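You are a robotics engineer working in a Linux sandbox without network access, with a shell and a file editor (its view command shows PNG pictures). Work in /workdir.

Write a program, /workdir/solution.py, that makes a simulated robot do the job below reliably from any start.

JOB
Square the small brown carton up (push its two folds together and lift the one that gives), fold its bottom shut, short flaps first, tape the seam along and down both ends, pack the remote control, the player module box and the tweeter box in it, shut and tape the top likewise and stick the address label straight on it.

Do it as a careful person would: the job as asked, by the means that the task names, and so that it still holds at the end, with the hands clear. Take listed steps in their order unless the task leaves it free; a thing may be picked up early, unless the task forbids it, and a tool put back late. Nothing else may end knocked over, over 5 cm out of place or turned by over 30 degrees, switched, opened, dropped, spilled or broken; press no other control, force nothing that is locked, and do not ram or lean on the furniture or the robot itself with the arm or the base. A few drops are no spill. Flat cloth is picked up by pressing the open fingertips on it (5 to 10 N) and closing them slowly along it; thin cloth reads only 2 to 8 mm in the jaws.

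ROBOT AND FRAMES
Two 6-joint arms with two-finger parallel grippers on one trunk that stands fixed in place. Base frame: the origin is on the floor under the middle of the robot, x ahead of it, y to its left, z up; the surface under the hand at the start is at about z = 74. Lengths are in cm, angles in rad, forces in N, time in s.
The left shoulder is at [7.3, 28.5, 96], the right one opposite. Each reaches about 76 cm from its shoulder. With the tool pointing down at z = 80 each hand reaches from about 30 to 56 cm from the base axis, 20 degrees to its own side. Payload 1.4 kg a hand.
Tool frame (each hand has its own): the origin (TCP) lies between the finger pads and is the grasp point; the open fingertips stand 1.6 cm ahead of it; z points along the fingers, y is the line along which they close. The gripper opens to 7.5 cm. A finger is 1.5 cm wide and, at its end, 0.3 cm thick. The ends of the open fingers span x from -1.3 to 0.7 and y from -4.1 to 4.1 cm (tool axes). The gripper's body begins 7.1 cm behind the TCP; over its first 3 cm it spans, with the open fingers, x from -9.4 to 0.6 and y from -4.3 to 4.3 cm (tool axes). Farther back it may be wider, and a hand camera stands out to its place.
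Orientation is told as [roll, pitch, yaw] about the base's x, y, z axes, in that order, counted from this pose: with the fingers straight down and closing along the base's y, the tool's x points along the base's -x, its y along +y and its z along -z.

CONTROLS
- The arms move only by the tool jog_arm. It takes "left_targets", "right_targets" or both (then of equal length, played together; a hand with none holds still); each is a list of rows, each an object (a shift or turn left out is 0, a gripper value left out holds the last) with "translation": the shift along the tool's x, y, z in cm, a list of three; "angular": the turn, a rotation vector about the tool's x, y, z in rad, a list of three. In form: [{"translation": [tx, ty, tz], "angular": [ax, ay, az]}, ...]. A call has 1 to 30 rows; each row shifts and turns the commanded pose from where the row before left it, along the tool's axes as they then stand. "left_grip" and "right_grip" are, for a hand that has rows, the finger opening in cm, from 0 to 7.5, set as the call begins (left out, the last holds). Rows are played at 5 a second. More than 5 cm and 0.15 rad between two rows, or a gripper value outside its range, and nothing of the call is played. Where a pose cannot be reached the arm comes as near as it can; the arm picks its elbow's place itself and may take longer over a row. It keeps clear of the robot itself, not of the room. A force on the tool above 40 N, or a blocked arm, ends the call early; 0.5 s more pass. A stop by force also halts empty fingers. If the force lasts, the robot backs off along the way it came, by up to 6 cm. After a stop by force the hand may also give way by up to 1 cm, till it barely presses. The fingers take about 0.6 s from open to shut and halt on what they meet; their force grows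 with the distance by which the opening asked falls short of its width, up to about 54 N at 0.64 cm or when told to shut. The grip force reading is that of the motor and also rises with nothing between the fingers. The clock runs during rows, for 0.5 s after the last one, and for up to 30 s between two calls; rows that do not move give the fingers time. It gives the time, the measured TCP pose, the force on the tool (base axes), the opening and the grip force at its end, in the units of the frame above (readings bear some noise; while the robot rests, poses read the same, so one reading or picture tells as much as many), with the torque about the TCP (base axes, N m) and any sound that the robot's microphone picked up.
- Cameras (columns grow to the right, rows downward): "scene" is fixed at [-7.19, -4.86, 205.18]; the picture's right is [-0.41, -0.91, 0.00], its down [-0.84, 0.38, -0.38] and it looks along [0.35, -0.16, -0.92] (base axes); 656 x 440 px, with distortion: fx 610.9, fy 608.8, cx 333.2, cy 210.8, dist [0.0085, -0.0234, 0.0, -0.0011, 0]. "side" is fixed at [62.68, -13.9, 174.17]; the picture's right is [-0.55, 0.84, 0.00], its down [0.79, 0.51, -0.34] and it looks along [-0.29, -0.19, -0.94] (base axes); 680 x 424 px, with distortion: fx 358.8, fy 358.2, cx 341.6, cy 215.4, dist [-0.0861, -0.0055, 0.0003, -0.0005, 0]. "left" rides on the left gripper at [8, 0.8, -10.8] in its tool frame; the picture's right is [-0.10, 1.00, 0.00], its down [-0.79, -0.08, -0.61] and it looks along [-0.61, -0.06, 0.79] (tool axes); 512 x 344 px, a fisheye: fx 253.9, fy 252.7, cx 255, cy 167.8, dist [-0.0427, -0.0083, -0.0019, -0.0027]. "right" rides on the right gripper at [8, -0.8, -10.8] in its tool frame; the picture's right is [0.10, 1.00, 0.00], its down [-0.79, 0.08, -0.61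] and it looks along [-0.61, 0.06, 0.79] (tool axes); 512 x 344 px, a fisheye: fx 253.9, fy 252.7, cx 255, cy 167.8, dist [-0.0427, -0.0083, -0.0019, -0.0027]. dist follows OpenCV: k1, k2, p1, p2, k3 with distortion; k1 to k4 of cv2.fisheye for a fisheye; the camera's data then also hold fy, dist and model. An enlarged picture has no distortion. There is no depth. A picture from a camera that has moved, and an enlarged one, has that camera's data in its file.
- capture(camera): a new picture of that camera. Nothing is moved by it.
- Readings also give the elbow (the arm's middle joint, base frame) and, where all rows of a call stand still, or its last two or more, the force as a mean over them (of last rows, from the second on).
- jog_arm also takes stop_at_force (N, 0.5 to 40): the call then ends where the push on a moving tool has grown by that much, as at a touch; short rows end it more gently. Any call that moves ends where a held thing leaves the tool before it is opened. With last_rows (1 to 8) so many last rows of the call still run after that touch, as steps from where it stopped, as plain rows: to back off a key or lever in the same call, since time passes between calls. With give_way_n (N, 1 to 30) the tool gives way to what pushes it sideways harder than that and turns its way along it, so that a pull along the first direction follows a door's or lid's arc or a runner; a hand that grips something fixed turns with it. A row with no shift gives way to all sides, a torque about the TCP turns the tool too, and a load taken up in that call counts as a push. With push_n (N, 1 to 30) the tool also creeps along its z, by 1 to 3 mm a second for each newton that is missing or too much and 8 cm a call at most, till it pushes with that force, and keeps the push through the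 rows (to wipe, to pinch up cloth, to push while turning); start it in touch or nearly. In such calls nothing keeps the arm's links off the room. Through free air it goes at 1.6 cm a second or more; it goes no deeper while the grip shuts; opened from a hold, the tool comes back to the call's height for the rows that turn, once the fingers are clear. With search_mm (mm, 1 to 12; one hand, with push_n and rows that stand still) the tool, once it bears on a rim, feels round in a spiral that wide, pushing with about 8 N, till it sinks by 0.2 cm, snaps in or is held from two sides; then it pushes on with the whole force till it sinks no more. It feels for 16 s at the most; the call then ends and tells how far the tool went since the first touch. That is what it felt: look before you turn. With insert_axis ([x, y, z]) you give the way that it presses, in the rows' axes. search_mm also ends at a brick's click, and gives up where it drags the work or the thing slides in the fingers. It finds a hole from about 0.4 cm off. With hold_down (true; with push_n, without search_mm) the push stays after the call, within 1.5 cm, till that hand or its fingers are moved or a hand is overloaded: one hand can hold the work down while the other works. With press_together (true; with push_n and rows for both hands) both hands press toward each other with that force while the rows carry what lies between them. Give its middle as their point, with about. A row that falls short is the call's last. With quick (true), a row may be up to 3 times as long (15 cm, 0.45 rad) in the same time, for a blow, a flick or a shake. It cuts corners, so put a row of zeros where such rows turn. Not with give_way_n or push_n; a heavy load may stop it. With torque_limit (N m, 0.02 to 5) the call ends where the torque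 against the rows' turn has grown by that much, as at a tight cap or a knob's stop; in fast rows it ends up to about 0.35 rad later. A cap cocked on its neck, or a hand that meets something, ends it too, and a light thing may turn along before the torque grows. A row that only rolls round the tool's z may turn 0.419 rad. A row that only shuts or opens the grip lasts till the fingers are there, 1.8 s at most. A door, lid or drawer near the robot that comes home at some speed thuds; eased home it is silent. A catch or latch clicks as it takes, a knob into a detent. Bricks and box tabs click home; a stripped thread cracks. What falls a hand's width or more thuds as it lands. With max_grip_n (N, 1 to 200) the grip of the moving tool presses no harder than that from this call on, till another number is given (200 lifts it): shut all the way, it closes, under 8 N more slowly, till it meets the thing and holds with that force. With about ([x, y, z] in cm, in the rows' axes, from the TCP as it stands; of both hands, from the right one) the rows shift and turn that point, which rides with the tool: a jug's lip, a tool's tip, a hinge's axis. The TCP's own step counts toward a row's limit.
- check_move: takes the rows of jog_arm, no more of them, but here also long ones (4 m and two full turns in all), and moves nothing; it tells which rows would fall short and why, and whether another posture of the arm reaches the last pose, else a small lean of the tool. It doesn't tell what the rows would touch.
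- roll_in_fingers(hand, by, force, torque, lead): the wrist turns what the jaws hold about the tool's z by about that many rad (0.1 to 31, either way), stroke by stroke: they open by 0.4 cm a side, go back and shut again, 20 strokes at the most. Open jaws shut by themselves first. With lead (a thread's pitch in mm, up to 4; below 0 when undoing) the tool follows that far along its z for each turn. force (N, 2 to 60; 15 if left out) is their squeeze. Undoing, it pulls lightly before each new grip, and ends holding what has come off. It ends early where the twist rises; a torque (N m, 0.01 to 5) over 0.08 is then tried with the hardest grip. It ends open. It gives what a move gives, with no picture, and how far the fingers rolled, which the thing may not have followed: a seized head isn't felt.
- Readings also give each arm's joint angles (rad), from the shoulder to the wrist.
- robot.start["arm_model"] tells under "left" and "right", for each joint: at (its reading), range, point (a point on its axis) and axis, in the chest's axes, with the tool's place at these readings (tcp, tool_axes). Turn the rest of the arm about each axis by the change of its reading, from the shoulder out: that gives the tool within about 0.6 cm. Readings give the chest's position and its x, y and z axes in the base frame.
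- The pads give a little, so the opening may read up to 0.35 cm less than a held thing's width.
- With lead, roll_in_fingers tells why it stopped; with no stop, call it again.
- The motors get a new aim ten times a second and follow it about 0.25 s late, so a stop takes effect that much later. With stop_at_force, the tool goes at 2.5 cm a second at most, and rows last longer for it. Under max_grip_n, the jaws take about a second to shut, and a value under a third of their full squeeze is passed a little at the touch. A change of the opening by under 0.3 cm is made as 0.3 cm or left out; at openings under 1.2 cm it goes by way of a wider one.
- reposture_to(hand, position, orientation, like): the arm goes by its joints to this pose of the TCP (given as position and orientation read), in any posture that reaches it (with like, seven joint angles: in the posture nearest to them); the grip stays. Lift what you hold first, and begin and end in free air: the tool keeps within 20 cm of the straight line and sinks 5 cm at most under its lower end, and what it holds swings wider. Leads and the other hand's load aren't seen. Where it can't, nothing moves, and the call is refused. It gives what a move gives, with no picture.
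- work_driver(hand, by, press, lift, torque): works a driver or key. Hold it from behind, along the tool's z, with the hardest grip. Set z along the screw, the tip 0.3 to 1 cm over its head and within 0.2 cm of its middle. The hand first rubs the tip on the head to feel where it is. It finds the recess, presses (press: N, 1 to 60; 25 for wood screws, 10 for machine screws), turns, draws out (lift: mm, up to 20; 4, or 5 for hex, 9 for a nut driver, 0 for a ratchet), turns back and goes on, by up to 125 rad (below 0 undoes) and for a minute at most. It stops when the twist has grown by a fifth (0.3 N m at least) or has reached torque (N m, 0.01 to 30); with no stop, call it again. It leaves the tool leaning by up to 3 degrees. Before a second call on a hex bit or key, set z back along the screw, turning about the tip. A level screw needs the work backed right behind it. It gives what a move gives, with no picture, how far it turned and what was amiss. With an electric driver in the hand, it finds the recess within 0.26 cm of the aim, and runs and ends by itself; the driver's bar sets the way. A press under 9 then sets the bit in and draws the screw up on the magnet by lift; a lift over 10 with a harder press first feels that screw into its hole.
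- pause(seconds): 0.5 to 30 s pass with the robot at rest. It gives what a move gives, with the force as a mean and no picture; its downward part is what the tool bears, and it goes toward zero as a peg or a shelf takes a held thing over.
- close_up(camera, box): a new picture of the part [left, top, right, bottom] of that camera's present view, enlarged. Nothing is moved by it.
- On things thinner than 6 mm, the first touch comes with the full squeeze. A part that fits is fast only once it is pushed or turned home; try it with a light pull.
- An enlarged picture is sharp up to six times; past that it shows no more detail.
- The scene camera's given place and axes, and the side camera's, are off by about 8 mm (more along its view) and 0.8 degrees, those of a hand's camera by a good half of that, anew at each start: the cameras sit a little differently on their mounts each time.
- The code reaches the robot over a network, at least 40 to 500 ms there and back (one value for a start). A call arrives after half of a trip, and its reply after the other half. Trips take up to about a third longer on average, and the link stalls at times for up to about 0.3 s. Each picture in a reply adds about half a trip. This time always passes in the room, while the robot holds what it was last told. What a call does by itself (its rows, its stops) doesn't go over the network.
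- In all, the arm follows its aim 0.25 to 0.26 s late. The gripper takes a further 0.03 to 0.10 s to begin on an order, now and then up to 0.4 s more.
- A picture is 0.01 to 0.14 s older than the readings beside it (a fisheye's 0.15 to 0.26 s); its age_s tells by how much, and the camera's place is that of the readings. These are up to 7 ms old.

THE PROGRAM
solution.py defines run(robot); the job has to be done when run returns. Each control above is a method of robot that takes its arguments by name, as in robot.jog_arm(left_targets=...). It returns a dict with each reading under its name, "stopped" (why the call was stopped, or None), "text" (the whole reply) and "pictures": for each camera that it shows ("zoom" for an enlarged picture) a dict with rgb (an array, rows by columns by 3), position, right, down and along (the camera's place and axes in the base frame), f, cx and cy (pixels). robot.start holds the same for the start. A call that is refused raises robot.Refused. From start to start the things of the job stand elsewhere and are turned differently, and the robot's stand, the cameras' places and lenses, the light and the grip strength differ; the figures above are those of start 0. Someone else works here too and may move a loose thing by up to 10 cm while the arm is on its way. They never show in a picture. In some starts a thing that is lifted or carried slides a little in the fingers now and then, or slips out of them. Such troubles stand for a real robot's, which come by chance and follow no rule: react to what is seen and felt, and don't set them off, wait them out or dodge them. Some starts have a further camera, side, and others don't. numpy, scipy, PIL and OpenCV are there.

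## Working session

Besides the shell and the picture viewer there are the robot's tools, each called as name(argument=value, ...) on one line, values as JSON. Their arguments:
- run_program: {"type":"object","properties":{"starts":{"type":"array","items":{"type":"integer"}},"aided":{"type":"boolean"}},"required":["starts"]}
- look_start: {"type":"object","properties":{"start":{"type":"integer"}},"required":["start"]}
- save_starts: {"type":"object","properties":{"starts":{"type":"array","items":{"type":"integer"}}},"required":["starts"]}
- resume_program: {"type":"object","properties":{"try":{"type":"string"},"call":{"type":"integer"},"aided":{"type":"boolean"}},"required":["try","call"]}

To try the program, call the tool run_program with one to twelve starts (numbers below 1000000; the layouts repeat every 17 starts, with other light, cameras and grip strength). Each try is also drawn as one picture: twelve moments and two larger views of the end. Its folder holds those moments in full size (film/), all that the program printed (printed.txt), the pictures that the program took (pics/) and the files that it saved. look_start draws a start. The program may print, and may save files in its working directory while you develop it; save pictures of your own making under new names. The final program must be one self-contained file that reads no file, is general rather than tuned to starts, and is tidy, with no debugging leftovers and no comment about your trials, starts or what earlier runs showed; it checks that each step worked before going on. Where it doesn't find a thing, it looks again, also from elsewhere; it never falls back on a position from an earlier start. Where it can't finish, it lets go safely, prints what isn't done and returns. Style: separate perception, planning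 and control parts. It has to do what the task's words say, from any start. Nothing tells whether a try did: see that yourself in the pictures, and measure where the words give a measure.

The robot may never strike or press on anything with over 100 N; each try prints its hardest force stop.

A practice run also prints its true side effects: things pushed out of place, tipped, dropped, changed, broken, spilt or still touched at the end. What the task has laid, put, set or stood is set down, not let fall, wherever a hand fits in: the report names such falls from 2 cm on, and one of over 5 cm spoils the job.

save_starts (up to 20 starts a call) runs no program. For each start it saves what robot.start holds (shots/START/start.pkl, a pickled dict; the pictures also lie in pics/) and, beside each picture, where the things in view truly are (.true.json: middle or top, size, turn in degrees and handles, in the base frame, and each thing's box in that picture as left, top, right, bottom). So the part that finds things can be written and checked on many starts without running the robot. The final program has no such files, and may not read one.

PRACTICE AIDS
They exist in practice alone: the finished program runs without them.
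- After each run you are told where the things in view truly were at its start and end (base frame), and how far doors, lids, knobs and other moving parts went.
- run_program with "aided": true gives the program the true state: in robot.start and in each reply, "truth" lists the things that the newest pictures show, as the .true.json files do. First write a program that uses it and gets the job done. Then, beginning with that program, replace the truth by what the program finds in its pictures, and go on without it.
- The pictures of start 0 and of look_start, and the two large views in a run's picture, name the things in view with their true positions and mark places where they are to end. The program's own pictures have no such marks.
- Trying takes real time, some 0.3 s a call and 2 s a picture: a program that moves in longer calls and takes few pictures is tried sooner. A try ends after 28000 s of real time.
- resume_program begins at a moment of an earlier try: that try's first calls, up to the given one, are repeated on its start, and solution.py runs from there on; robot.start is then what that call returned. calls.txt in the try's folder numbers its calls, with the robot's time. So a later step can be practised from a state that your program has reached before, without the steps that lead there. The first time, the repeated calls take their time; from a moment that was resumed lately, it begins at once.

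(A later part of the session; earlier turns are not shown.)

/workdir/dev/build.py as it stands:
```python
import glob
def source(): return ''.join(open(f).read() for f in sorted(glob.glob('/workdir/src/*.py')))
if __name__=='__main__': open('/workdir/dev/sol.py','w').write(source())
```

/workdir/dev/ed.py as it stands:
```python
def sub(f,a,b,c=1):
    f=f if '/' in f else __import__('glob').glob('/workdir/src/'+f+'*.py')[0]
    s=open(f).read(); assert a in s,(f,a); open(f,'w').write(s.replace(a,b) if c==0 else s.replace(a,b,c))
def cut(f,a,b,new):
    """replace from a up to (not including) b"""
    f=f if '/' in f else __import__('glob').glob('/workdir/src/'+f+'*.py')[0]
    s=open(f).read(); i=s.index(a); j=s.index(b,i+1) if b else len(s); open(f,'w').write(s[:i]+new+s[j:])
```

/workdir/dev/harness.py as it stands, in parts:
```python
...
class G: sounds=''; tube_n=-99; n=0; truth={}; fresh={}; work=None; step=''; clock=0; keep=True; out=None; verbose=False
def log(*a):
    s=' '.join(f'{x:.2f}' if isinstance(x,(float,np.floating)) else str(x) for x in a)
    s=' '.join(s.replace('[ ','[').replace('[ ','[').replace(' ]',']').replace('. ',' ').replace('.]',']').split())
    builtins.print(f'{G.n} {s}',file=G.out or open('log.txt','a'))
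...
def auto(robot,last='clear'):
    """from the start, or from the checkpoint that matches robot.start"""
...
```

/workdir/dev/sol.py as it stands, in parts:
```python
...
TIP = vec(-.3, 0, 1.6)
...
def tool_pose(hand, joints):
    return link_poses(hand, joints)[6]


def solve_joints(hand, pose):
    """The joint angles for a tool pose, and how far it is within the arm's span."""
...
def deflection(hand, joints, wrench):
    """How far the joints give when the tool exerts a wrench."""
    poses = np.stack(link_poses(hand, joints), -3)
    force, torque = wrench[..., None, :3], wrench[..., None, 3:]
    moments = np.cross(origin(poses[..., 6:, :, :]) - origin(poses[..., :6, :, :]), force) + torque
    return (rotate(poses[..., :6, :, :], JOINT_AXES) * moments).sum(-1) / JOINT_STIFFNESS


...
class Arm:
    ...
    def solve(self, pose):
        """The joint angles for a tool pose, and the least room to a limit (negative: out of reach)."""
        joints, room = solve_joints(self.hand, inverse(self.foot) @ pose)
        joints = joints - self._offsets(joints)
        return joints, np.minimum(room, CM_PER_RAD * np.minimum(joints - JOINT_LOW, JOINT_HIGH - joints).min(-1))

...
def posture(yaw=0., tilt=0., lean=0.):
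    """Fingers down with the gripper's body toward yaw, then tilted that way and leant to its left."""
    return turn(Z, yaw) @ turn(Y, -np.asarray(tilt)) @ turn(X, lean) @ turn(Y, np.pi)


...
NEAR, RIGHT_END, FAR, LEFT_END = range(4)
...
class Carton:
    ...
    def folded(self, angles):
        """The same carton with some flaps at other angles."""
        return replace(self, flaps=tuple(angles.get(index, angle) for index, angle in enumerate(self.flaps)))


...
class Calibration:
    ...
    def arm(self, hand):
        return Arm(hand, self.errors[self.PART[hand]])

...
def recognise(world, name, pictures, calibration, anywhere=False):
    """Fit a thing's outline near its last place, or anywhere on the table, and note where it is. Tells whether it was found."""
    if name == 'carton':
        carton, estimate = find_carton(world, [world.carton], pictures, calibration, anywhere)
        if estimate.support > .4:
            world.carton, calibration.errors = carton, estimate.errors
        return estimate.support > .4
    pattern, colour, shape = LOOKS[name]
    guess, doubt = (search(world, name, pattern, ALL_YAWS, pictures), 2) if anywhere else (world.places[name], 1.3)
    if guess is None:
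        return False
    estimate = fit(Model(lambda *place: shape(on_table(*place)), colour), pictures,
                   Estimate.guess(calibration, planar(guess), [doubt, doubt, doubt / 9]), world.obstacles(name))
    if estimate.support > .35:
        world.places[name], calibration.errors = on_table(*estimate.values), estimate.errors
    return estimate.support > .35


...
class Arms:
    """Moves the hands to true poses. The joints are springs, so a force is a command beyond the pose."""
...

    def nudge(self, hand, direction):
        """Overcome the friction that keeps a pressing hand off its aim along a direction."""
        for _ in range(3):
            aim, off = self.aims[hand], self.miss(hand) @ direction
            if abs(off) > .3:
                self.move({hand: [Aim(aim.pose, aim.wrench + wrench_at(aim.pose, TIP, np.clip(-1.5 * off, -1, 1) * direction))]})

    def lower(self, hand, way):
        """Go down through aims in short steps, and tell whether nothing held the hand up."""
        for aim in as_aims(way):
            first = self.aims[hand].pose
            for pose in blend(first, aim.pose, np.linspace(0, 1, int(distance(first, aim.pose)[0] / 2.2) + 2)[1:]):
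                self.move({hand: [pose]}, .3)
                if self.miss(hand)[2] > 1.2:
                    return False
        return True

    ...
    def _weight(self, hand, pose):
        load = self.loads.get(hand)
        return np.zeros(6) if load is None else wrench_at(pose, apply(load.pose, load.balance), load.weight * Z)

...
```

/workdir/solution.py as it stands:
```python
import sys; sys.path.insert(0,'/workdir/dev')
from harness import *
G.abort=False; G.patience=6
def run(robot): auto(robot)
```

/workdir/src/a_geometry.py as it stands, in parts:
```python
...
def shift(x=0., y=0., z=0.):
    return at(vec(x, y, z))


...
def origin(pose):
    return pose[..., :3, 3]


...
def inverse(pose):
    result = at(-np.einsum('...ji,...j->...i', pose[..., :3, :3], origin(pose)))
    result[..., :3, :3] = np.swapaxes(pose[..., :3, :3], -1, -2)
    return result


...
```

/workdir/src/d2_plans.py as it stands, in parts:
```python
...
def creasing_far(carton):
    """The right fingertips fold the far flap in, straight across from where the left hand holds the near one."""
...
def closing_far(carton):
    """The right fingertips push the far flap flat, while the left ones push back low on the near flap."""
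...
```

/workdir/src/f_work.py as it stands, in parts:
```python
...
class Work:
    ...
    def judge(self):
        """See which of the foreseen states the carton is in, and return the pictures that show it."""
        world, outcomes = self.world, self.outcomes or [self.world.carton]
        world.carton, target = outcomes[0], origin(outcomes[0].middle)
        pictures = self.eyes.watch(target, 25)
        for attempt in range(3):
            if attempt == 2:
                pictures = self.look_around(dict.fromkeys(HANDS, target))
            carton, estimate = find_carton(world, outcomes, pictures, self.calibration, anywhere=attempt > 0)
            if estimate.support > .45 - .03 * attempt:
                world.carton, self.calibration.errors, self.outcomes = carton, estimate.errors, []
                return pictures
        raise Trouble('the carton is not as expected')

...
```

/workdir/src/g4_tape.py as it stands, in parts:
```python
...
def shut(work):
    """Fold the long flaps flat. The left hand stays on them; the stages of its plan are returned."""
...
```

```bash
cd /workdir; cat dev/obs.py; python3 dev/obs.py 069_start14 4 400 195 196 197 198; cat src/c3_fit.py | sed -n 1,192p
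```

```text
"""obs.py run cols width calls... : montage of recorded pictures by call number"""
import sys; sys.path.insert(0,'/workdir/dev')
from data import *
run,cols,w=sys.argv[1],int(sys.argv[2]),int(sys.argv[3]); ns=[]
for a in sys.argv[4:]:
    ns+=list(range(int(a.split('-')[0]),int(a.split('-')[-1])+1))
ims=[]
for o in stream(f'/workdir/runs/{run}/obs.pkl'):
    if o['n'] in ns:
        im=cv2.imdecode(o['data']['rgb'],1); h=int(w*.75); s=min(w/im.shape[1],h/im.shape[0]); im=cv2.resize(im,None,fx=s,fy=s,interpolation=cv2.INTER_AREA)[:h,:w]
        c=np.zeros((h,w,3),np.uint8); c[:im.shape[0],:im.shape[1]]=im; cv2.putText(c,str(o['n']),(3,14),0,.5,(255,255,0),1); ims.append(c)
montage(ims,cols,w)


# =============================================================================
# Perception: fitting the outline of a thing to pictures
# =============================================================================

ERRORS = len(Calibration.DOUBT)
HAND_SHAKE, FIXED_SHAKE = np.array([.12] * 3 + [.004] * 3), np.array([.08] * 3 + [.0003] * 3)
EDGE_NOISE = 2.5
COLOUR_STEP = np.float32([.12, .03, .16])


@dataclass
class Model:
    """A thing's boxes as a function of some values, and its colour."""
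    boxes: callable
    colour: str
    inner_edges: float = 0.


@dataclass
class Estimate:
    """The calibration's errors followed by a thing's values, with their joint certainty.

    The support is the share of the outline in view that was found in the pictures.
    """
    mean: np.ndarray
    certainty: np.ndarray
    support: float = 0.
    edges: int = 0

    @staticmethod
    def guess(calibration, values, doubt):
        return Estimate(np.r_[calibration.surveyed, values],
                        block_diag(calibration.certainty, np.diag(np.asarray(doubt, float) ** -2)))

    @property
    def values(self):
        return self.mean[ERRORS:]

    @property
    def errors(self):
        return self.mean[:ERRORS]


def leading(certainty, count):
    """The certainty of the first values alone."""
    return np.linalg.inv(np.linalg.inv(certainty)[:count, :count])


def contours(boxes, eye):
    """Points on the edges that bound the boxes as seen from the eye: their box, their place in it, the way out."""
    found = []
    for number, (size, seen_from) in enumerate(zip(boxes.sizes, apply(inverse(boxes.poses), eye))):
        for axis in np.flatnonzero(size > 1.5):
            along, one, two = np.roll(np.eye(3), -axis, 0)
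            count = int(size[axis] ** .8 * 1.4)
            for faces in product((one, -one), (two, -two)):
                corner = sum(faces) * size / 2
                if ((seen_from - corner) @ faces[0] > 0) != ((seen_from - corner) @ faces[1] > 0):
                    out = (seen_from - corner) @ one * two - (seen_from - corner) @ two * one
                    found += [(number, corner + along * size[axis] * ((step + .5) / count - .5), out * (out @ sum(faces)), along)
                              for step in range(count)]
    numbers, places, outward, along = map(np.array, zip(*found))
    return numbers, places, rotate(boxes.poses[numbers], unit(outward)), rotate(boxes.poses[numbers], along)


class Outline:
    """Points of a thing's outline in a picture, each with the likeliest edges on a line across it."""

    def __init__(self, picture, model, boxes, obstacles):
        self.picture, self.colour = picture, model.colour
        eye = origin(picture.pose)
        numbers, places, outward, along = contours(boxes, eye)
        points = apply(boxes.poses[numbers], places)
        outer = ~boxes.hide(eye, eye + 3 * (points + .04 * outward - eye)) & ~boxes.hide(eye, eye + 3 * (points + .7 * outward - eye))
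        weights = np.where(outer, 1., model.inner_edges)
        used = (weights > 0) & picture.shows(points + .04 * outward + .05 * unit(eye - points), obstacles + boxes)
        self.numbers, self.places, self.outer, self.weights = numbers[used], places[used], outer[used], weights[used]
        self.pixels = picture.project(points[used])
        self.normals = unit(picture.project((points + .1 * along)[used]) - self.pixels)[:, ::-1] * [1, -1]
        self.normals *= np.sign((self.normals * (picture.project((points + .1 * outward)[used]) - self.pixels)).sum(1))[:, None]

    def offsets(self, cameras, poses):
        """How far out, in pixels, the points come to lie for other poses of the camera or of the boxes."""
        points = apply((self.picture.pose @ inverse(cameras))[..., None, :, :], apply(poses[..., self.numbers, :, :], self.places))
        return ((self.picture.project(points) - self.pixels) * self.normals).sum(-1)

    def edges(self, reach):
        """The offsets and the strengths of the three best edges within reach of each point."""
        lines = self.pixels[:, None] + np.arange(-reach - 4, reach + 5)[:, None] * self.normals[:, None]
        aside = self.normals[:, None, ::-1] * [2, -2]
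        colours = sum(cv2.remap(self.picture.colours, np.float32(lines + side * aside), None, cv2.INTER_LINEAR)
                      for side in (-1, 0, 1)) / 3
        step = norm((colours[:, 2:-4] - colours[:, 4:-2]) / COLOUR_STEP)
        before, step, after = step[:, :-2], step[:, 1:-1], step[:, 2:]
        alike = likeness((colours[:, :-2] + colours[:, 1:-1] + colours[:, 2:]) / 3, self.colour)
        strengths = (alike[:, :-6] * (1 - np.where(self.outer, .85, 0)[:, None] * alike[:, 6:]) * step ** 2 / (step ** 2 + .3)
                     * (step > np.maximum(before, after)) * pick(self.picture.valid, lines[:, 4:-4]))
        offsets = np.arange(-reach, reach + 1) + np.clip((after - before) / (4 * step - 2 * before - 2 * after + 1e-9), -.5, .5)
        best = np.argsort(-strengths, 1)[:, :3]
        return np.take_along_axis(offsets, best, 1), np.take_along_axis(strengths, best, 1) * self.weights[:, None]


def align(slopes, offsets, strengths, centre, certainty, blur):
    """The change of the unknowns that best lays the points on their edges, its certainty, and each point's support."""
    def nearest(changes, width, some=slice(None)):
        misses = offsets[some] - (changes @ slopes[some].T)[..., None]
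        supports = strengths[some] * np.exp(-np.float32(misses / width) ** 2 / 2)
        best = supports.argmax(-1)[..., None]
        return np.take_along_axis(misses, best, -1)[..., 0], np.take_along_axis(supports, best, -1)[..., 0]

    def merit(changes, width, skip=1):
        strain = ((changes - centre) @ certainty * (changes - centre)).sum(1)
        return nearest(changes, width, slice(None, None, skip))[1].sum(1) * skip - .5 * strain

    changes = np.zeros((1, len(centre)))
    if blur > 3:
        spread = np.linalg.cholesky(np.linalg.inv(certainty))
        _, effects, ways = np.linalg.svd(slopes @ spread, full_matrices=False)
        ways = ways[effects > effects[0] / 7] @ spread.T
        trials = centre + 1.2 * np.random.default_rng(0).normal(size=(1500, len(ways))) @ ways
        changes = np.vstack([changes, trials[np.argsort(-merit(trials, blur, len(slopes) // 200 + 1))[:10]]])
    for width in np.geomspace(blur, 1.5, 7):
        misses, supports = nearest(changes, width)
        weighted = np.swapaxes(slopes * supports[..., None], 1, 2) / EDGE_NOISE ** 2
        gained = certainty + weighted @ slopes
        pull = weighted @ misses[..., None] + ((centre - changes) @ certainty)[..., None]
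        changes = changes + np.linalg.solve(gained, pull)[..., 0]
    best = np.argmax(merit(changes, 2.))
    return changes[best], gained[best], nearest(changes[best], 2.)[1]


def fit(model, pictures, prior, obstacles=Boxes(), start=None):
    """Improve an estimate by pictures. Without a start that is close already, search as far as its doubt goes."""
    known = len(prior.mean)
    shakes = np.concatenate([HAND_SHAKE if picture.camera in HANDS else FIXED_SHAKE for picture in pictures])
    centre, certainty = np.r_[prior.mean, 0 * shakes], block_diag(prior.certainty, np.diag(shakes ** -2))
    unknowns = np.r_[prior.mean if start is None else start, 0 * shakes]
    for sweep in range(3):
        values, nudge = unknowns[ERRORS:known], 1e-4
        boxes = model.boxes(*values)
        nudged = np.array([model.boxes(*other).poses for other in values + nudge * np.eye(len(values))])
        found, blur = [], 2.5
        for number, picture in enumerate(pictures):
            shake = known + 6 * number + np.arange(6)
            picture.place(Calibration(unknowns[:ERRORS]), unknowns[shake])
            outline = Outline(picture, model, boxes, obstacles)
            if len(outline.pixels) < 5:
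                continue
            columns = np.r_[Calibration.PART[picture.camera], shake]
            cameras = np.array([Calibration(other[:ERRORS]).camera_pose(picture) @ twist(other[shake])
                                for other in unknowns + nudge * np.eye(len(unknowns))[columns]])
            slopes = np.zeros((len(outline.pixels), len(unknowns)))
            slopes[:, columns] = outline.offsets(cameras, boxes.poses).T / nudge
            slopes[:, ERRORS:known] = outline.offsets(picture.pose, nudged).T / nudge
            reach = 7
            if sweep == 0 and start is None:
                doubt = np.sqrt((slopes @ np.linalg.inv(certainty) * slopes).sum(1).mean())
                reach, blur = int(np.clip(3.5 * doubt, 7, 70)), max(blur, min(doubt / 3, 6))
            found.append((slopes, *outline.edges(reach), outline.outer))
        if not found:
            return replace(prior, support=0., edges=0)
        slopes, offsets, strengths, outer = map(np.concatenate, zip(*found))
        change, gained, supports = align(slopes, offsets, strengths, centre - unknowns, certainty, blur)
        unknowns = unknowns + change
    return Estimate(unknowns[:known], leading(gained, known), supports[outer].sum() / (outer.sum() + 3), outer.sum())


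def find_mount(calibration, pictures):
    """Learn how a hand's camera sits from where its pictures show the tips of the open fingers."""
    picture, hand = pictures[0], pictures[0].camera
    tips = vec(.68, [-3.9, 3.9], 1.6)

    def expected(errors):
        trial = Calibration(errors)
        tool = trial.arm(hand).pose(picture.joints[hand])
        return picture.project(apply(picture.pose @ inverse(trial.camera_pose(picture)) @ tool, tips))

    red = cv2.GaussianBlur(np.percentile([picture.rgb[..., 0] for picture in pictures], 70, axis=0), (0, 0), .7)
    pixels, seen = expected(calibration.errors), []
    for column, row in pixels.astype(int):
        window = red[row - 25:row + 45, column - 30:column + 30]
        parts = ndimage.label(window < (np.percentile(window[-10:], 20) + np.median(window[:30])) / 2)[0]
        rows, columns = np.nonzero(parts == np.argmax(np.bincount(parts[-1], minlength=2)[1:]) + 1)
        if len(rows) < 100 or rows[0] == 0:
            return
        seen.append([column - 30 + columns[rows < rows[0] + 2].mean(), row - 25.5 + rows[0]])
    slopes = np.array([(expected(errors) - pixels).ravel() for errors in calibration.errors + 1e-4 * np.eye(ERRORS)]) / 1e-4
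    calibration.certainty = calibration.certainty + slopes @ slopes.T
    change = np.linalg.solve(calibration.certainty, slopes @ (seen - pixels).ravel())
    calibration.errors = calibration.surveyed = calibration.errors + change
```

View /workdir/tmp/a.png

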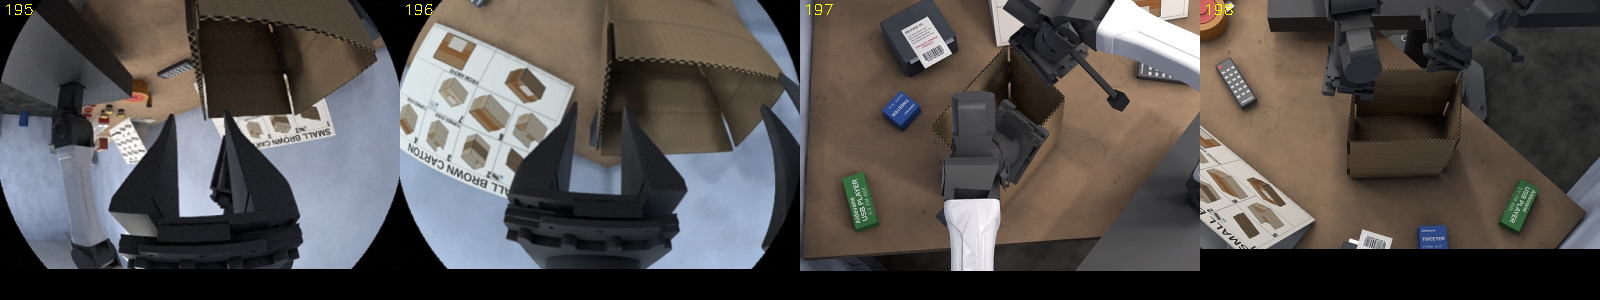

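```bash
cd /workdir; cat > tmp/e.py <<'E'
import sys; sys.path.insert(0,'/workdir/dev')
from ed import *
sub('c5','''        if estimate.support > .4:
            world.carton, calibration.errors = carton, estimate.errors
        return estimate.support > .4''','''        if estimate.support > .35:
            world.carton, calibration.errors = carton, estimate.errors
        return estimate.support > .35''')
sub('f_','estimate.support > .45 - .03 * attempt','estimate.support > .45 - .05 * attempt')
cut('e_','    def nudge(self','    def lower(self','')
E
python3 tmp/e.py; grep -n nudge src/*.py | grep -v c3; cat src/c1_pictures.py src/c2_search.py; cat dev/dry.sh dev/all.sh
```

```text
# =============================================================================
# Perception: cameras and their calibration
# =============================================================================

class Calibration:
    """What has been learnt of the errors of the joint readings and of the cameras' places.

    An arm's own errors are followed by the shift and turn of its camera; a fixed camera has only those.
    Every sighting of a thing starts from the surveyed errors, and tunes them to the arms' present postures.
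    """
    ARM_DOUBT = [.007, .006, .007, .07, .04, .045, .4, .3, .3, .25, .004, .004, .32, .32, .32, .006, .006, .006]
    CAMERA_DOUBT = [.8, .8, 1.1, .012, .012, .012]
    DOUBT = np.array(2 * ARM_DOUBT + 2 * CAMERA_DOUBT)
    PART = {LEFT: slice(0, 18), RIGHT: slice(18, 36), 'scene': slice(36, 42), 'side': slice(42, 48)}
    LENS = vec(8, 0, -10.8)

    def __init__(self, errors=None):
        self.errors = self.surveyed = np.zeros(len(self.DOUBT)) if errors is None else errors
        self.certainty = np.diag(self.DOUBT ** -2)
        self.table_colours = {}

    def arm(self, hand):
        return Arm(hand, self.errors[self.PART[hand]])

    def camera_pose(self, picture):
        errors = self.errors[self.PART[picture.camera]]
        if picture.camera not in HANDS:
            return at(origin(picture.given)) @ twist(errors) @ attitude(picture.given)
        tool = self.arm(picture.camera).pose(picture.joints[picture.camera])
        return tool @ at(self.LENS) @ twist(errors[-6:]) @ at(-self.LENS) @ picture.given


def read_pose(readings, hand):
    pose = at(readings[hand + '_position'])
    pose[:3, :3] = Rotation.from_euler('xyz', readings[hand + '_orientation']).as_matrix()
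    return pose @ posture()


def read_joints(readings, hand):
    return solve_joints(hand, read_pose(readings, hand))[0]


def log_colours(rgb):
    """The warmth, yellowness and lightness of each pixel, as logarithms."""
    red, green, blue = cv2.split(np.log(cv2.GaussianBlur(np.float32(rgb), (0, 0), .8) + 4))
    return cv2.merge([red - blue, green - .7 * blue - .3 * red, (red + green + blue) / 3])


def table_colour(colours):
    """The table is the commonest brown, or the paler of two, since card is a step warmer and yellower."""
    counts = np.histogram2d(*colours[::3, :2].T, (span(.2, .8, .01), span(0, .25, .01)))[0]
    counts = ndimage.gaussian_filter(counts, (2.5, 1))
    warmth, yellowness = peak(counts[:-10, :-6] + .9 * counts[10:, 6:])
    alike = np.all(np.abs(colours[:, :2] - [.205 + warmth / 100, .005 + yellowness / 100]) < [.06, .025], 1)
    return np.median(colours[alike], 0) if alike.any() else np.float32([.43, .09, 4.6])


def peak(values):
    return np.unravel_index(np.argmax(values), values.shape)


# The least and the greatest warmth, yellowness and lightness, counted from the table's.
COLOURS = {'table': ((-.14, -.045, -1), (.1, .03, .7)),
           'card': ((-.03, .03, -1.3), (.26, .13, .8)),
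           'brown': ((-.14, -.045, -1.3), (.26, .13, .8)),
           'tape': ((.24, .04, -1.3), (1.5, .5, 1)),
           'white': ((-.52, -.15, .3), (-.22, -.02, 2)),
           'dark': ((-.7, -.2, -2), (-.28, -.04, .1)),
           'grey': ((-.58, -.18, -1), (-.25, -.04, .45)),
           'green': ((-.9, .08, -1.5), (-.15, .9, .8)),
           'blue': ((-2.5, -.7, -1.5), (-.85, -.15, .5)),
           'red': ((.03, -.7, -1.2), (1.8, -.14, .8))}
# How much colder card looks the deeper it is in the shade.
SHADE = np.float32([.08, .035, 0])


def likeness(colours, kind):
    """From 0 to 1: how well colours fit a kind."""
    low, high = np.float32(COLOURS[kind])
    if kind == 'card':
        colours = colours - SHADE * np.minimum(colours[..., 2:], 0)
    return np.clip((np.minimum(colours - low, high - colours) / np.float32([.08, .03, .2])).min(-1) + .5, 0, 1)


class Picture:
    """A picture with its camera, and with the state that the arms were in."""

    def __init__(self, camera, data, arms, calibration):
        self.camera = camera
        self.rgb = data['rgb']
        self.focal = np.array([data['f'], data.get('fy', data['f'])])
        self.centre = np.array([data['cx'], data['cy']])
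        self.fisheye = data.get('model') == 'fisheye'
        self.distortion = np.array(data.get('dist', np.zeros(5)))
        self.joints = {hand: arms.bent(hand) for hand in HANDS}
        self.openings = {hand: arms.opening(hand) for hand in HANDS}
        self.loads = {hand: arms.load_balls(hand) for hand in HANDS}
        self.given = at(data['position'])
        self.given[:3, :3] = Rotation.from_matrix(np.transpose([data['right'], data['down'], data['along']])).as_matrix()
        if camera in HANDS:
            self.given = inverse(read_pose(arms.readings, camera)) @ self.given
        self.valid = self._lit_area()
        self.place(calibration)
        self.colours = log_colours(self.rgb)
        if camera not in calibration.table_colours:
            calibration.table_colours[camera] = table_colour(self.colours[self.valid > 0])
        self.colours -= calibration.table_colours[camera]

    def place(self, calibration, shake=np.zeros(6)):
        self.pose = calibration.camera_pose(self) @ twist(shake)
        balls = np.concatenate([calibration.arm(hand).balls(self.joints[hand], self.openings[hand], self.loads.get(hand))[:, :4]
                                + [0, 0, 0, .3 if hand == self.camera else .9] for hand in HANDS])
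        self.balls = balls[norm(balls[:, :3] - origin(self.pose)) > balls[:, 3] + 2]

    def _lit_area(self):
        """The pixels that are not in the black rim of a fisheye."""
        valid = np.zeros(self.rgb.shape[:2], np.uint8)
        lit = cv2.blur(self.rgb.max(2), (5, 5)) > (16 if self.fisheye else -1)
        if lit.any():
            cv2.fillConvexPoly(valid, cv2.convexHull(cv2.findNonZero(lit.astype(np.uint8))), 1)
        return cv2.erode(valid, np.ones((11, 11)), borderValue=0)

    def project(self, points):
        x, y, z = np.moveaxis((points - origin(self.pose)) @ self.pose[:3, :3], -1, 0)
        k = self.distortion
        if self.fisheye:
            radius = np.sqrt(x * x + y * y) + 1e-9
            angle = np.arctan2(radius, z)
            square = np.minimum(angle * angle, 2)
            scale = angle * (1 + square * (k[0] + square * (k[1] + square * (k[2] + square * k[3])))) / radius
            plane = x * scale, y * scale
        else:
            x, y = x / np.maximum(z, 1e-3), y / np.maximum(z, 1e-3)
            square = np.minimum(x * x + y * y, 2.5)
            scale = 1 + square * (k[0] + square * (k[1] + square * k[4])) + np.clip(2 * (k[2] * y + k[3] * x), -.1, .1)
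            plane = x * scale + k[3] * square, y * scale + k[2] * square
        return np.stack(plane, -1) * self.focal + self.centre

    def shows(self, points, obstacles=Boxes()):
        """Which points are in the picture and not hidden by the robot or the obstacles."""
        shown = pick(self.valid, self.project(points)) > 0
        eye, points = origin(self.pose), points[shown]
        centres, radii = np.float32(self.balls[:, :3] - eye), np.float32(self.balls[:, 3])
        along = np.float32(unit(points - eye)) @ centres.T
        behind_arm = (along > np.sqrt(norm(centres) ** 2 - radii ** 2)) & (along < np.float32(norm(points - eye))[:, None])
        shown[shown] = ~behind_arm.any(1) & ~(obstacles + TRUNK).hide(eye, points)
        return shown


def pick(image, pixels):
    """The nearest pixels' values; outside the image, those of its border."""
    columns = np.clip(pixels[..., 0] + .5, 0, image.shape[1] - 1).astype(np.int32)
    return image[np.clip(pixels[..., 1] + .5, 0, image.shape[0] - 1).astype(np.int32), columns]


# =============================================================================
# Perception: searching the table for things by their colours and shapes
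# =============================================================================

MAP_X, MAP_Y = span(-20, 100, 1), span(-100, 60, 1)
MAP = vec(MAP_X[:, None], MAP_Y, TABLE_Z)


class Overview:
    """Pictures merged into maps of 1 cm cells, as seen from straight above."""

    def __init__(self, pictures, obstacles=Boxes()):
        self.pictures, self.obstacles = pictures, obstacles
        self.layers = {}

    def layer(self, height):
        """Each picture's colours at a height above the table, and where it shows any."""
        if height not in self.layers:
            points = MAP + height * Z
            self.layers[height] = (np.array([pick(p.colours, p.project(points)) for p in self.pictures]),
                                   np.array([p.shows(points, self.obstacles) for p in self.pictures]))
        return self.layers[height]

    def evidence(self, kind, height):
        """From -1 to 1: whether this colour is seen at this height; 0 where nothing is seen."""
        colours, shown = self.layer(height)
        return np.float32(((2 * likeness(colours, kind) - 1) * shown).sum(0) / (shown.sum(0) + .2))

    def match(self, pattern, yaws, allowed=True):
        """Where a pattern fits best, as x, y and yaw, and how well, from -1 to 1.

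        A pattern is a list of patches: colour, height, points in the plane, weight.
        """
        maps = [self.evidence(kind, height) for kind, height, _, _ in pattern]
        reach = int(max(norm(points).max() for _, _, points, _ in pattern)) + 1
        scores = np.zeros((len(yaws),) + MAP.shape[:2], np.float32)
        for score, yaw in zip(scores, yaws):
            for evidence, (_, _, points, weight) in zip(maps, pattern):
                kernel = np.zeros((2 * reach + 1,) * 2, np.float32)
                cells = np.rint(rotate(turn(Z, yaw), points)).astype(int) + reach
                np.add.at(kernel, (cells[:, 0], cells[:, 1]), weight / len(points))
                score += cv2.filter2D(evidence, -1, kernel, borderType=cv2.BORDER_CONSTANT)
        scores = np.where(allowed, scores / sum(abs(patch[3]) for patch in pattern), -1)
        turned, row, column = peak(scores)
        return np.array([MAP_X[row], MAP_Y[column], yaws[turned]]), scores.max()

    def table(self):
        """The table's near left corner, with x along its near edge, and its depth."""
        colours, shown = self.layer(0)
        brown = ndimage.binary_opening(((likeness(colours, 'brown') > .5) & shown).any(0), np.ones((3, 3)))
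        votes = np.where(brown, 1., -.8 * shown.any(0)).ravel()
        best = -np.inf, None, None
        for yaw in np.radians(span(-165, -60, 1.5)):
            along, deep = np.rint(rotate(turn(Z, -yaw), MAP)).reshape(-1, 3).T[:2].astype(int) + 150
            cells = np.bincount(along * 300 + deep, votes, 300 * 300).reshape(300, 300)
            sums = cells[::-1].cumsum(0)[::-1].cumsum(1)
            gains = sums - np.minimum.accumulate(sums, 1)
            left, back = peak(gains)
            if gains.max() > best[0]:
                front = np.argmin(sums[left, :back + 1])
                best = gains.max(), on_table(0, 0, yaw) @ shift(left - 150.5, front - 149.5), back - front
        return best[1:]


def patch(length, width, middle=vec()):
    """Points that fill a rectangle."""
    return vec(*grid(span(.25, length - .25, .5) - length / 2, span(.25, width - .25, .5) - width / 2)) + middle


def rim(length, width, middle=vec(), breadth=2.):
    """Points that surround a rectangle."""
    points = patch(length + 2 * breadth, width + 2 * breadth)
    return points[np.any(np.abs(points[:, :2]) > [length / 2 + .3, width / 2 + .3], 1)] + middle


def ring(inner, outer, middle):
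    points = patch(2 * outer, 2 * outer)
    return points[(norm(points) > inner) & (norm(points) < outer)] + middle * [1, 1, 0]


def goods_pattern(name):
    (length, width, height), colour = GOODS[name]
    return [(colour, round(height), patch(length, width), 1), (colour, round(height), rim(length, width), -1)]


def carton_pattern(carton):
    if carton.shear < .2:
        return [('card', 1, patch(34, 23.6), 1), ('card', 1, rim(34, 23.6, breadth=3), -.7)]
    points = apply(inverse(carton.foot), carton.boxes().rim_points())
    (length, width, top), middle = np.ptp(points, axis=0), (points.min(0) + points.max(0)) * [.5, .5, 0]
    return [('card', height, points, weight) for height in (1, round(top / 2), round(top) - 1)
            for points, weight in ((patch(length - 2, width - 2, middle), 1), (rim(length + 2, width + 2, middle, 3), -1))]


GUN_PATTERN = [('red', 5, ring(0, HUB_RADIUS, HUB), 1), ('red', 5, ring(4.3, 6.5, HUB), -.5),
               ('red', 4, patch(13, HANDLE_WIDTH, vec(-8.7, HANDLE_Y)), 1),
               ('red', 4, rim(11, 4, vec(-10.5, HANDLE_Y)), -.5)]
LABEL_PATTERN = [('white', LABEL_Z, patch(*LABEL[:2]), 1), ('white', LABEL_Z, rim(*LABEL[:2]), -.5),
                 ('dark', LABEL_Z, np.concatenate([patch(10, 2, vec(3.5, 4.5)), patch(10, 2, vec(3.5, -4.5)),
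                                                   patch(3, 7, vec(7))]), 1)]
LEAFLET_PATTERN = ([('white', z, patch(42, 1, vec(0, z * np.tan(LEAFLET_LEAN))), .5) for z in (1, 12, 24)]
                   + [('white', z, np.concatenate([patch(3, 1, vec(x, z * np.tan(LEAFLET_LEAN))) for x in (-23, 23)]), -.1)
                      for z in (1, 12, 24)]
                   + [('brown', 0, patch(42, 2, vec(0, -2)), .4)])
#!/bin/bash
cd /workdir; python3 dev/build.py && python3 dev/fake.py ${@:-0} 2>&1 | egrep -v "^[0-9]+ (F |fit|see)" | tail -${N:-4} | cut -c1-200
#!/bin/bash
cd /workdir; python3 dev/build.py
(python3 dev/fake.py 0 1 2 3 4 5 6 7 > tmp/all_a.txt 2>&1 &  python3 dev/fake.py 8 9 10 11 12 13 14 15 16 > tmp/all_b.txt 2>&1; wait)
cat tmp/all_a.txt tmp/all_b.txt | egrep "${1:-FAIL|TROUB|^--|== end|Err|tight|siding}" | sed -E 's/^[0-9]+ //; s/tight //; s/carto //' | cut -c1-130 | uniq | tr '\n' ';' | sed 's/;--/\n/g'
```

```bash
cd /workdir; cat dev/fake.py; N=30 dev/dry.sh 0; cat src/d3_places.py
```

```text
"""kinematic dry run"""
import sys,os,runpy; sys.path.insert(0,'/workdir/dev')
from harness import *
class Fake:
    class Refused(Exception): pass
    def __init__(s,n):
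        s.start=pickle.load(open(f'/workdir/shots/{n}/start.pkl','rb')); s.start['truth']=list(pickle.load(open('/workdir/tmp/M.pkl','rb'))[n%17].values())
        s.r={k:v for k,v in s.start.items() if k!='pictures'}; s.r['stopped']=None; s.r['text']=''
        s.T={h:read_pose(s.r,h) for h in HANDS}
    def jog_arm(s,**k):
        for h in s.T:
            rows=k.get(h+'_targets',[]); assert len(rows)<=30
            for r in rows:
                assert np.linalg.norm(r['translation'])<=5 and np.linalg.norm(r['angular'])<=.15,r
                s.T[h]=s.T[h]@twist(np.r_[r['translation'],r['angular']])
            if h+'_grip' in k: assert rows and 0<=k[h+'_grip']<=7.5; s.r[h+'_grip_width']=k[h+'_grip']; s.r[h+'_grip_force']=12
            s.r[h+'_position']=list(origin(s.T[h])); s.r[h+'_orientation']=list(Rotation.from_matrix((s.T[h]@inverse(posture()))[:3,:3]).as_euler('xyz'))
        s.r['clock']+=.8+.2*max(len(k.get(h+'_targets',[])) for h in HANDS)
        return dict(s.r)
    def capture(s,camera): s.r['clock']+=.45; return {'pictures':{camera:s.start['pictures'][camera]},'stopped':None}
    def close_up(s,camera,box): s.r['clock']+=.45; return {'pictures':{'zoom':s.start['pictures'][camera]},'stopped':None}
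if __name__=='__main__':
    os.makedirs('/workdir/tmp/dry',exist_ok=True); os.chdir('/workdir/tmp/dry'); os.system('rm -f *.pkl')
    G.keep=False; G.out=sys.stdout; G.dry=True; time.sleep=lambda s:None
    W=pickle.load(open('/workdir/tmp/worlds.pkl','rb'))
    import harness
    def _survey(w): w.world.__dict__.update(W[G.start%17].__dict__); w.gun_home=w.world.places[GUN]; G.troubles=0
    harness.survey=sol.survey=_survey; Work.glance=lambda s,n:True; sol.fit_held=lambda n,held,*a:held
    def _judge(s): o=s.outcomes or [s.world.carton]; s.world.carton=replace(o[0],shear=1.55) if o[0].shear>1.4 else o[0]; s.outcomes=[]; return []
    sol.read_flaps=lambda w,p:w.carton; sol.recognise=lambda *a:True; sol.shows_packed=lambda *a:True; sol.fit_label=lambda w,e,*a:e; _ls=sol.lay_strip
    def ls(*a): _ls(*a); G.taped=G.step
    sol.lay_strip=ls; G.taped=''; sol.shows_tape=lambda *a:G.taped==G.step
    Work.judge=_judge; harness.report=lambda *a:0; Eyes.watch=lambda *a:[]; Eyes.take=lambda *a:[]
    _grip=Arms.grip; _ap=Work.approach
    def ap(s,name,*a,**k): G.name=name; return _ap(s,name,*a,**k)
    def grip(s,o,force=200):
        _grip(s,{h:v or (GOODS[G.name][0][1] if G.name in GOODS else 2.2 if G.name=='tape gun' else .2) for h,v in o.items()},force)
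    Arms.grip=grip; Work.approach=ap
    g=runpy.run_path('/workdir/solution.py')
    for n in sys.argv[1:]: print('--',n); G.n=0; G.start=int(n); g['run'](Fake(int(n)))
-- 0
0 == survey t=0 cpu=1
0 == room t=0 cpu=1
0 siding twee l [41 -7] [54 12] 0s
8 siding play r [52 -10] [66 -24] 0s
16 siding remo r [53 -27] [63 3] 0s
29 == square t=69 cpu=5
41 == up1 t=101 cpu=5
50 == seal1 t=126 cpu=6
106 TROUBLE the long flaps do not lie flat seal:2860 shut:2781
116 TROUBLE the long flaps do not lie flat seal:2860 shut:2781
126 TROUBLE the long flaps do not lie flat seal:2860 shut:2781
136 TROUBLE the long flaps do not lie flat seal:2860 shut:2781
146 TROUBLE the long flaps do not lie flat seal:2860 shut:2781
156 TROUBLE the long flaps do not lie flat seal:2860 shut:2781
166 TROUBLE the long flaps do not lie flat seal:2860 shut:2781
166 FAIL RuntimeError dev patience persist:2995
166 == fail t=326 cpu=8


# =============================================================================
# Planning: where on the table to work
# =============================================================================

ENOUGH = 2.2
# Where the carton is laid down when it is turned over, from the work spot: as a rule, and where room is scarce.
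BEDS = shift(y=3), turn(Z, -.5), turn(Z, -.5) @ shift(-4)
# The strokes that turn the carton end for end: the angle reached, and the walls that are pinched.
HALF_TURN = (.87, 0), (2.27, -1), (np.pi, -2)


def best_place(calibration, candidates, likings, plans, obstacles, enough=ENOUGH):
    """The candidate with the best sum of its liking and of the least room that the plans for it leave.

    Where a plan is a list, the best of these ways counts.
    """
    best = -np.inf, None, None
    for number in np.argsort(-likings)[:500]:
        room, untried = enough, plans(candidates[number])
        while worth(room) + likings[number] > best[0] + .15 and (plan := next(untried, None)):
            room = min(room, max(choose(calibration, ways, obstacles)[1] for ways in (plan if isinstance(plan, list) else [plan])))
        if worth(room) + likings[number] > best[0] + .15:
            best = worth(room) + likings[number], candidates[number], room
    if best[1] is None or best[2] < -1.5:
        raise Trouble('there is no place with enough room')
    return best[1]


def work_zone(spot):
    """The part of the table that the carton and the hands need at the work spot."""
    return standing(spot @ shift(y=1), vec(33, 29, 20))


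def squaring_zone(carton, goal):
    zone = standing(goal, vec(44, 10, 20))
    for foot in blend(carton.foot, goal, [.33, .67, 1]):
        zone += standing(foot, vec(35, 24.5, 20))
    return zone


def in_the_way(world, zone, moved=()):
    """The goods that reach into a zone. Those that have been moved out of it may graze it."""
    return [name for name in GOODS if zone.gap(bulk(name, world.places[name]).rim_points()).min() < .1 - (name in moved)]


def work_spot(calibration, world):
    """Where both hands can turn, shut and tape the carton, and where they can lay it down."""
    def plans(choice):
        spot, bed = choice
        upended = Carton(*planar(spot), upright=True, flaps=SHUT + OPEN)
        for name in BERTHS:
            yield [stowing(replace(upended, flaps=OPEN + SHUT), hand, name) for hand in HANDS]
        yield tipping(upended, bed)
        yield [raising(upended.rolled().placed(bed), spot, hand) for hand in HANDS]
        for shut in (replace(upended, flaps=SHUT + SHUT), upended):
            yield taping(shut)
            yield creasing(shut.folded({NEAR: 0}))
            yield tucking(shut.folded(dict(enumerate(OPEN))))
            yield closing_far(shut.folded({FAR: 0}))
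            yield sliding(shut, spot @ turn(Z, .8), 0)
            yield holding(shut.folded({NEAR: 0, FAR: 0}))
            yield pressing(shut.folded({NEAR: .5}))
        yield truing(replace(upended, flaps=OPEN + OPEN), spot)

    x, y, yaw = grid(span(28, 44, 2), span(-24, 0, 2), np.radians(span(-105, -80, 5)))
    spots, obstacles = on_table(x, y, yaw), world.obstacles('carton', *GOODS)
    rims = apply(spots[:, None], ring(12.5, 13, vec()) + Z)
    inset = world.inset(rims).min(1)
    fits = (inset > 0) & (obstacles.gap(rims).min(1) > 1)
    likings = .2 * np.minimum(inset, 5) - .04 * abs(x - 39) - .02 * abs(y + 12) - 2 * abs(yaw + 1.62)
    likings = likings[fits] - [.3 * len(in_the_way(world, work_zone(spot))) for spot in spots[fits]]
    return best_place(calibration, [(spot, spot @ bed) for bed in BEDS for spot in spots[fits]],
                      np.concatenate([likings - 2.5 * (bed is not BEDS[0]) for bed in BEDS]), plans, obstacles)


def squaring_spot(calibration, world, spot):
    """Where the flat carton is to lie so that both its folds are in reach; if possible, to be raised from there."""
    carton = world.carton

    def plans(choice):
        near, goal = choice
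        tube = replace(carton, shear=QUARTER).placed(goal @ shift(-WIDTH / 2))
        yield squeezing(carton.placed(goal))
        yield [raising(tube, spot, hand) for hand in HANDS] if near else sliding(tube, tube.foot @ shift(5), 0)
        yield bending(replace(carton, shear=.6).placed(goal @ shift(-1.2)))

    along, across, yaw = grid(span(-14, 14, 2), span(-6, 8, 2), np.radians(span(-40, 10, 10)))
    goals, obstacles = spot @ turn(Z, yaw) @ shift(along, across), world.obstacles('carton', *GOODS)
    rims = np.array([passing(carton.boxes().rim_points(), carton.foot, blend(carton.foot, goal, [1, .67, .33])) for goal in goals])
    fits = (world.inset(rims).min(1) > -3) & (obstacles.gap(rims).min(1) > 1)
    likings = -.04 * np.hypot(along - 7, across) - 1.2 * abs(yaw)
    likings = likings[fits] - [.3 * len(in_the_way(world, squaring_zone(carton, goal) + work_zone(spot))) for goal in goals[fits]]
    return best_place(calibration, list(product((True, False), goals[fits])), np.r_[likings, likings - 3], plans, obstacles)[1]


def raising_spot(calibration, world, spot):
    """From where a hand can raise the lying carton; if possible, from where it is."""
    carton = world.carton

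    def plans(goal):
        yield [raising(carton.placed(goal), spot, hand) for hand in HANDS]
        if goal is not goals[0]:
            yield sliding(carton, goal, 0)

    along, across, yaw = grid(span(-8, 8, 2), span(-3, 7, 2), np.radians(span(-30, 10, 10)))
    goals = [carton.foot, *spot @ turn(Z, yaw) @ shift(along, across)]
    likings = np.r_[.5, -.04 * np.hypot(along, across - 3) - 1.2 * abs(yaw)]
    return best_place(calibration, goals, likings, plans, world.obstacles('carton'), 1)


def siding(calibration, world, name, zone, taker):
    """A hand that can move a thing out of a zone, and a place for it; with a taker, one for that hand to grasp it at."""
    place, obstacles = world.places[name], world.obstacles(name)
    rooms = {hand: choose(calibration, carrying(hand, name, place, place), obstacles)[1] for hand in HANDS}
    hands = [hand for hand in HANDS if rooms[hand] >= min(max(rooms.values()), 1)]

    def plans(choice):
        if taker:
            yield grasping(choice[1], taker, name)
        yield carrying(choice[0], name, place, choice[1])

    step = 2 if taker else 3
    goals = on_table(*grid(span(21, 69, step), span(-54, 42, step), span(0, 2.6, .52)))
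    rims = passing(bulk(name, place).rim_points(), place, [goals])
    room = np.minimum(np.minimum((obstacles + TRUNK).gap(rims), world.inset(rims) + .5), zone.gap(rims) + 1.5).min(1)
    if taker:
        room[calibration.arm(taker).solve(goals[:, None] @ packing_grip(name, symmetries(name)))[1].max(1) < .5] = 0
    goals, room = goals[room > 2], room[room > 2]
    likings = np.concatenate([.5 * np.minimum(room, 5) - .01 * distance(place, goals)[0]
                              - .1 * abs(norm((origin(goals) - SHOULDER[hand])[:, :2]) - 40) for hand in hands])
    return best_place(calibration, list(product(hands, goals)), likings, plans, obstacles, min(max(rooms.values()), ENOUGH))


def gun_stand(calibration, world, zone):
    """Where the gun can lie, near its place, so that the hand can take it the way that taping needs."""
    place = world.places[GUN]

    def plans(goal):
        yield taking_gun(goal)
        yield shifting_gun(place, goal)

    x, y, yaw = grid(span(-8, 16, 4), span(-16, 4, 4), span(-2, 2, .25))
    goals = shift(x, y) @ place @ at(HUB) @ turn(Z, yaw) @ at(-HUB)
    rims, obstacles = passing(bulk(GUN, place).rim_points(), place, [goals]), world.obstacles(GUN)
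    fits = np.minimum((obstacles + zone + TRUNK).gap(rims), world.inset(rims)).min(1) > 1
    likings = -.04 * np.hypot(x, y) - .4 * abs(yaw) - .5 * (np.hypot(x, y) + abs(yaw) > 0)
    return best_place(calibration, goals[fits], likings[fits], plans, obstacles)


def label_hold(calibration, world):
    """Where the carton is to stand, which hand is to take the label and how, and the half of the lid for it."""
    carton = world.carton

    def plans(choice):
        spot, grip, half = choice
        yield peeling(world.places['label'], *grip, carton.placed(spot).boxes())
        yield labelling(carton.placed(spot), *grip, half)

    spots = [carton.foot] + [spot for spot in carton.foot @ shift([0, -9, 9, -9, 9], [-7, 0, 0, -6, -6])
                             if world.inset(origin(spot)) > 12
                             and choose(calibration, sliding(carton, spot, 0), world.obstacles('carton'))[1] > 1]
    choices = list(product(spots, product(HANDS, (-QUARTER, QUARTER), span(-.6, .6, .2)), (-1, 1)))
    likings = np.array([-3 * abs(skew) - 2 * (spot is not spots[0]) for spot, (_, _, skew), _ in choices])
    return best_place(calibration, choices, likings, plans, world.obstacles('label', 'carton'))
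```

```bash
cd /workdir; cat > tmp/e.py <<'E'
import sys; sys.path.insert(0,'/workdir/dev')
from ed import *
sub('d3','''            yield closing_far(shut.folded({FAR: 0}))
''','''            yield creasing_far(shut.folded({NEAR: CREASED, FAR: 0}))
            yield closing_far(shut.folded({NEAR: .55, FAR: .8}))
''')
sub('dev/fake.py','''            s.r[h+'_position']=list(origin(s.T[h])); s.r[h+'_orientation']=list(Rotation.from_matrix((s.T[h]@inverse(posture()))[:3,:3]).as_euler('xyz'))
''','''            a=G.work.arms; q0=q=solve_joints(h,s.T[h])[0]-a.lags[h]; w=a.aims[h].wrench+a._weight(h,a.aims[h].pose)
            for _ in range(4): q=q0-deflection(h,q,w)
            P=shift(z=1.*(w[2]<-15))@tool_pose(h,q)
            s.r[h+'_position']=list(origin(P)); s.r[h+'_orientation']=list(Rotation.from_matrix((P@inverse(posture()))[:3,:3]).as_euler('xyz'))
''')
E
python3 tmp/e.py; cat > solution.py <<'E'
import sys; sys.path.insert(0,'/workdir/dev')
from harness import *
G.abort=False; G.patience=6; G.tight=1.
def run(robot): auto(robot,'seal3')
E
time dev/all.sh "FAIL|TROUB|^--|== end|Err|tight seal|displace"
```

```text
-- 0;TROUBLE the long flaps do not lie flat seal:2861 shut:2782;FAIL RuntimeError dev patience persist:2996
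 1;TROUBLE the long flaps do not lie flat seal:2861 shut:2782;FAIL RuntimeError dev patience persist:2996
 2;seal1 tape slide -0.00;TROUBLE the long flaps do not lie flat seal:2861 shut:2782;FAIL RuntimeError dev patience persist:2996
 3;TROUBLE the long flaps do not lie flat seal:2861 shut:2782;FAIL RuntimeError dev patience persist:2996
 4;TROUBLE the long flaps do not lie flat seal:2861 shut:2782;FAIL RuntimeError dev patience persist:2996
 5;TROUBLE the long flaps do not lie flat seal:2861 shut:2782;FAIL RuntimeError dev patience persist:2996
 6;TROUBLE the long flaps do not lie flat seal:2861 shut:2782;FAIL RuntimeError dev patience persist:2996
 7;TROUBLE there is no clear way for the hands stand_up:2637 raise_up:2611 ap:38 approach:2259 go_to:2283 travel:2338;TROUBLE the long flaps do not lie flat seal:2861 shut:2782;FAIL RuntimeError dev patience persist:2996
 8;TROUBLE the long flaps do not lie flat seal:2861 shut:2782;FAIL RuntimeError dev patience persist:2996
 9;TROUBLE the long flaps do not lie flat seal:2861 shut:2782;FAIL RuntimeError dev patience persist:2996
 10;TROUBLE the long flaps do not lie flat seal:2861 shut:2782;FAIL RuntimeError dev patience persist:2996
 11;TROUBLE the long flaps do not lie flat seal:2861 shut:2782;FAIL RuntimeError dev patience persist:2996
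 12;TROUBLE the long flaps do not lie flat seal:2861 shut:2782;FAIL RuntimeError dev patience persist:2996
 13;TROUBLE the long flaps do not lie flat seal:2861 shut:2782;FAIL RuntimeError dev patience persist:2996
 14;TROUBLE the long flaps do not lie flat seal:2861 shut:2782;FAIL RuntimeError dev patience persist:2996
 15;TROUBLE there is no clear way for the hands stand_up:2637 raise_up:2611 ap:38 approach:2259 go_to:2283 travel:2338;TROUBLE the long flaps do not lie flat seal:2861 shut:2782;FAIL RuntimeError dev patience persist:2996
 16;TROUBLE the long flaps do not lie flat seal:2861 shut:2782;FAIL RuntimeError dev patience persist:2996;
real	2m51.390s
user	4m48.475s
sys	0m9.306s
```

```bash
cd /workdir; cat > solution.py <<'E'
import sys; sys.path.insert(0,'/workdir/dev')
from harness import *
G.abort=False; G.patience=0; G.tight=1.
_m=Arms.miss
def m(s,h,point=TIP):
    r=_m(s,h,point)
    if s.aims[h].wrench[2]<-15: log('miss',r)
    return r
Arms.miss=m
def run(robot): auto(robot,'seal3')
E
N=6 dev/dry.sh 0
```

```text
48 == seal1 t=119 cpu=6
104 miss [-1.4 1.1 -0.2]
104 miss [-1.4 1.1 -0.2]
104 TROUBLE the long flaps do not lie flat seal:2861 shut:2782
104 FAIL RuntimeError dev patience persist:2996
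104 == fail t=225 cpu=8
```

```bash
cd /workdir; cat > tmp/e.py <<'E'
import sys; sys.path.insert(0,'/workdir/dev')
from ed import *
sub('dev/fake.py','''            for _ in range(4): q=q0-deflection(h,q,w)
''','''            q=q0-deflection(h,a.calibration.arm(h).solve(a.aims[h].pose)[0],w)
''')
E
python3 tmp/e.py; N=3 dev/dry.sh 0;  cat > solution.py <<'E'
import sys; sys.path.insert(0,'/workdir/dev')
from harness import *
G.abort=False; G.patience=6; G.tight=1.
def run(robot): auto(robot,'seal3')
E
time dev/all.sh "FAIL|TROUB|^--|== end|Err|tight seal|displace" | sed 's/TROUBLE there is no clear[^;]*/NOWAY/g'
```

```text
304 miss [-0.1 0.1 0.9]
304 miss [-0.1 0.1 0.9]
326 == end t=804 cpu=21
-- 0;== end t=804 cpu=22
 1;== end t=757 cpu=50
 2;seal1 tape slide -0.00;== end t=733 cpu=73
 3;== end t=765 cpu=93
 4;== end t=743 cpu=116
 5;== end t=775 cpu=172
 6;== end t=773 cpu=196
 7;NOWAY;== end t=758 cpu=262
 8;== end t=722 cpu=30
 9;== end t=714 cpu=60
 10;== end t=791 cpu=87
 11;== end t=779 cpu=119
 12;== end t=734 cpu=147
 13;seal1 leave -0.46;seal2 leave -0.46;seal3 leave -0.46;== end t=764 cpu=173
 14;== end t=771 cpu=194
 15;NOWAY;seal1 roll -0.29;seal2 roll -0.29;TROUBLE the hands have no room at the carton seal:2861 ls:34 lay_strip:2818 ap:38 approach:2257;FAIL RuntimeError dev patience persist:2996
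 16;== end t=813 cpu=311;
real	5m13.028s
user	9m24.788s
sys	0m7.977s
```

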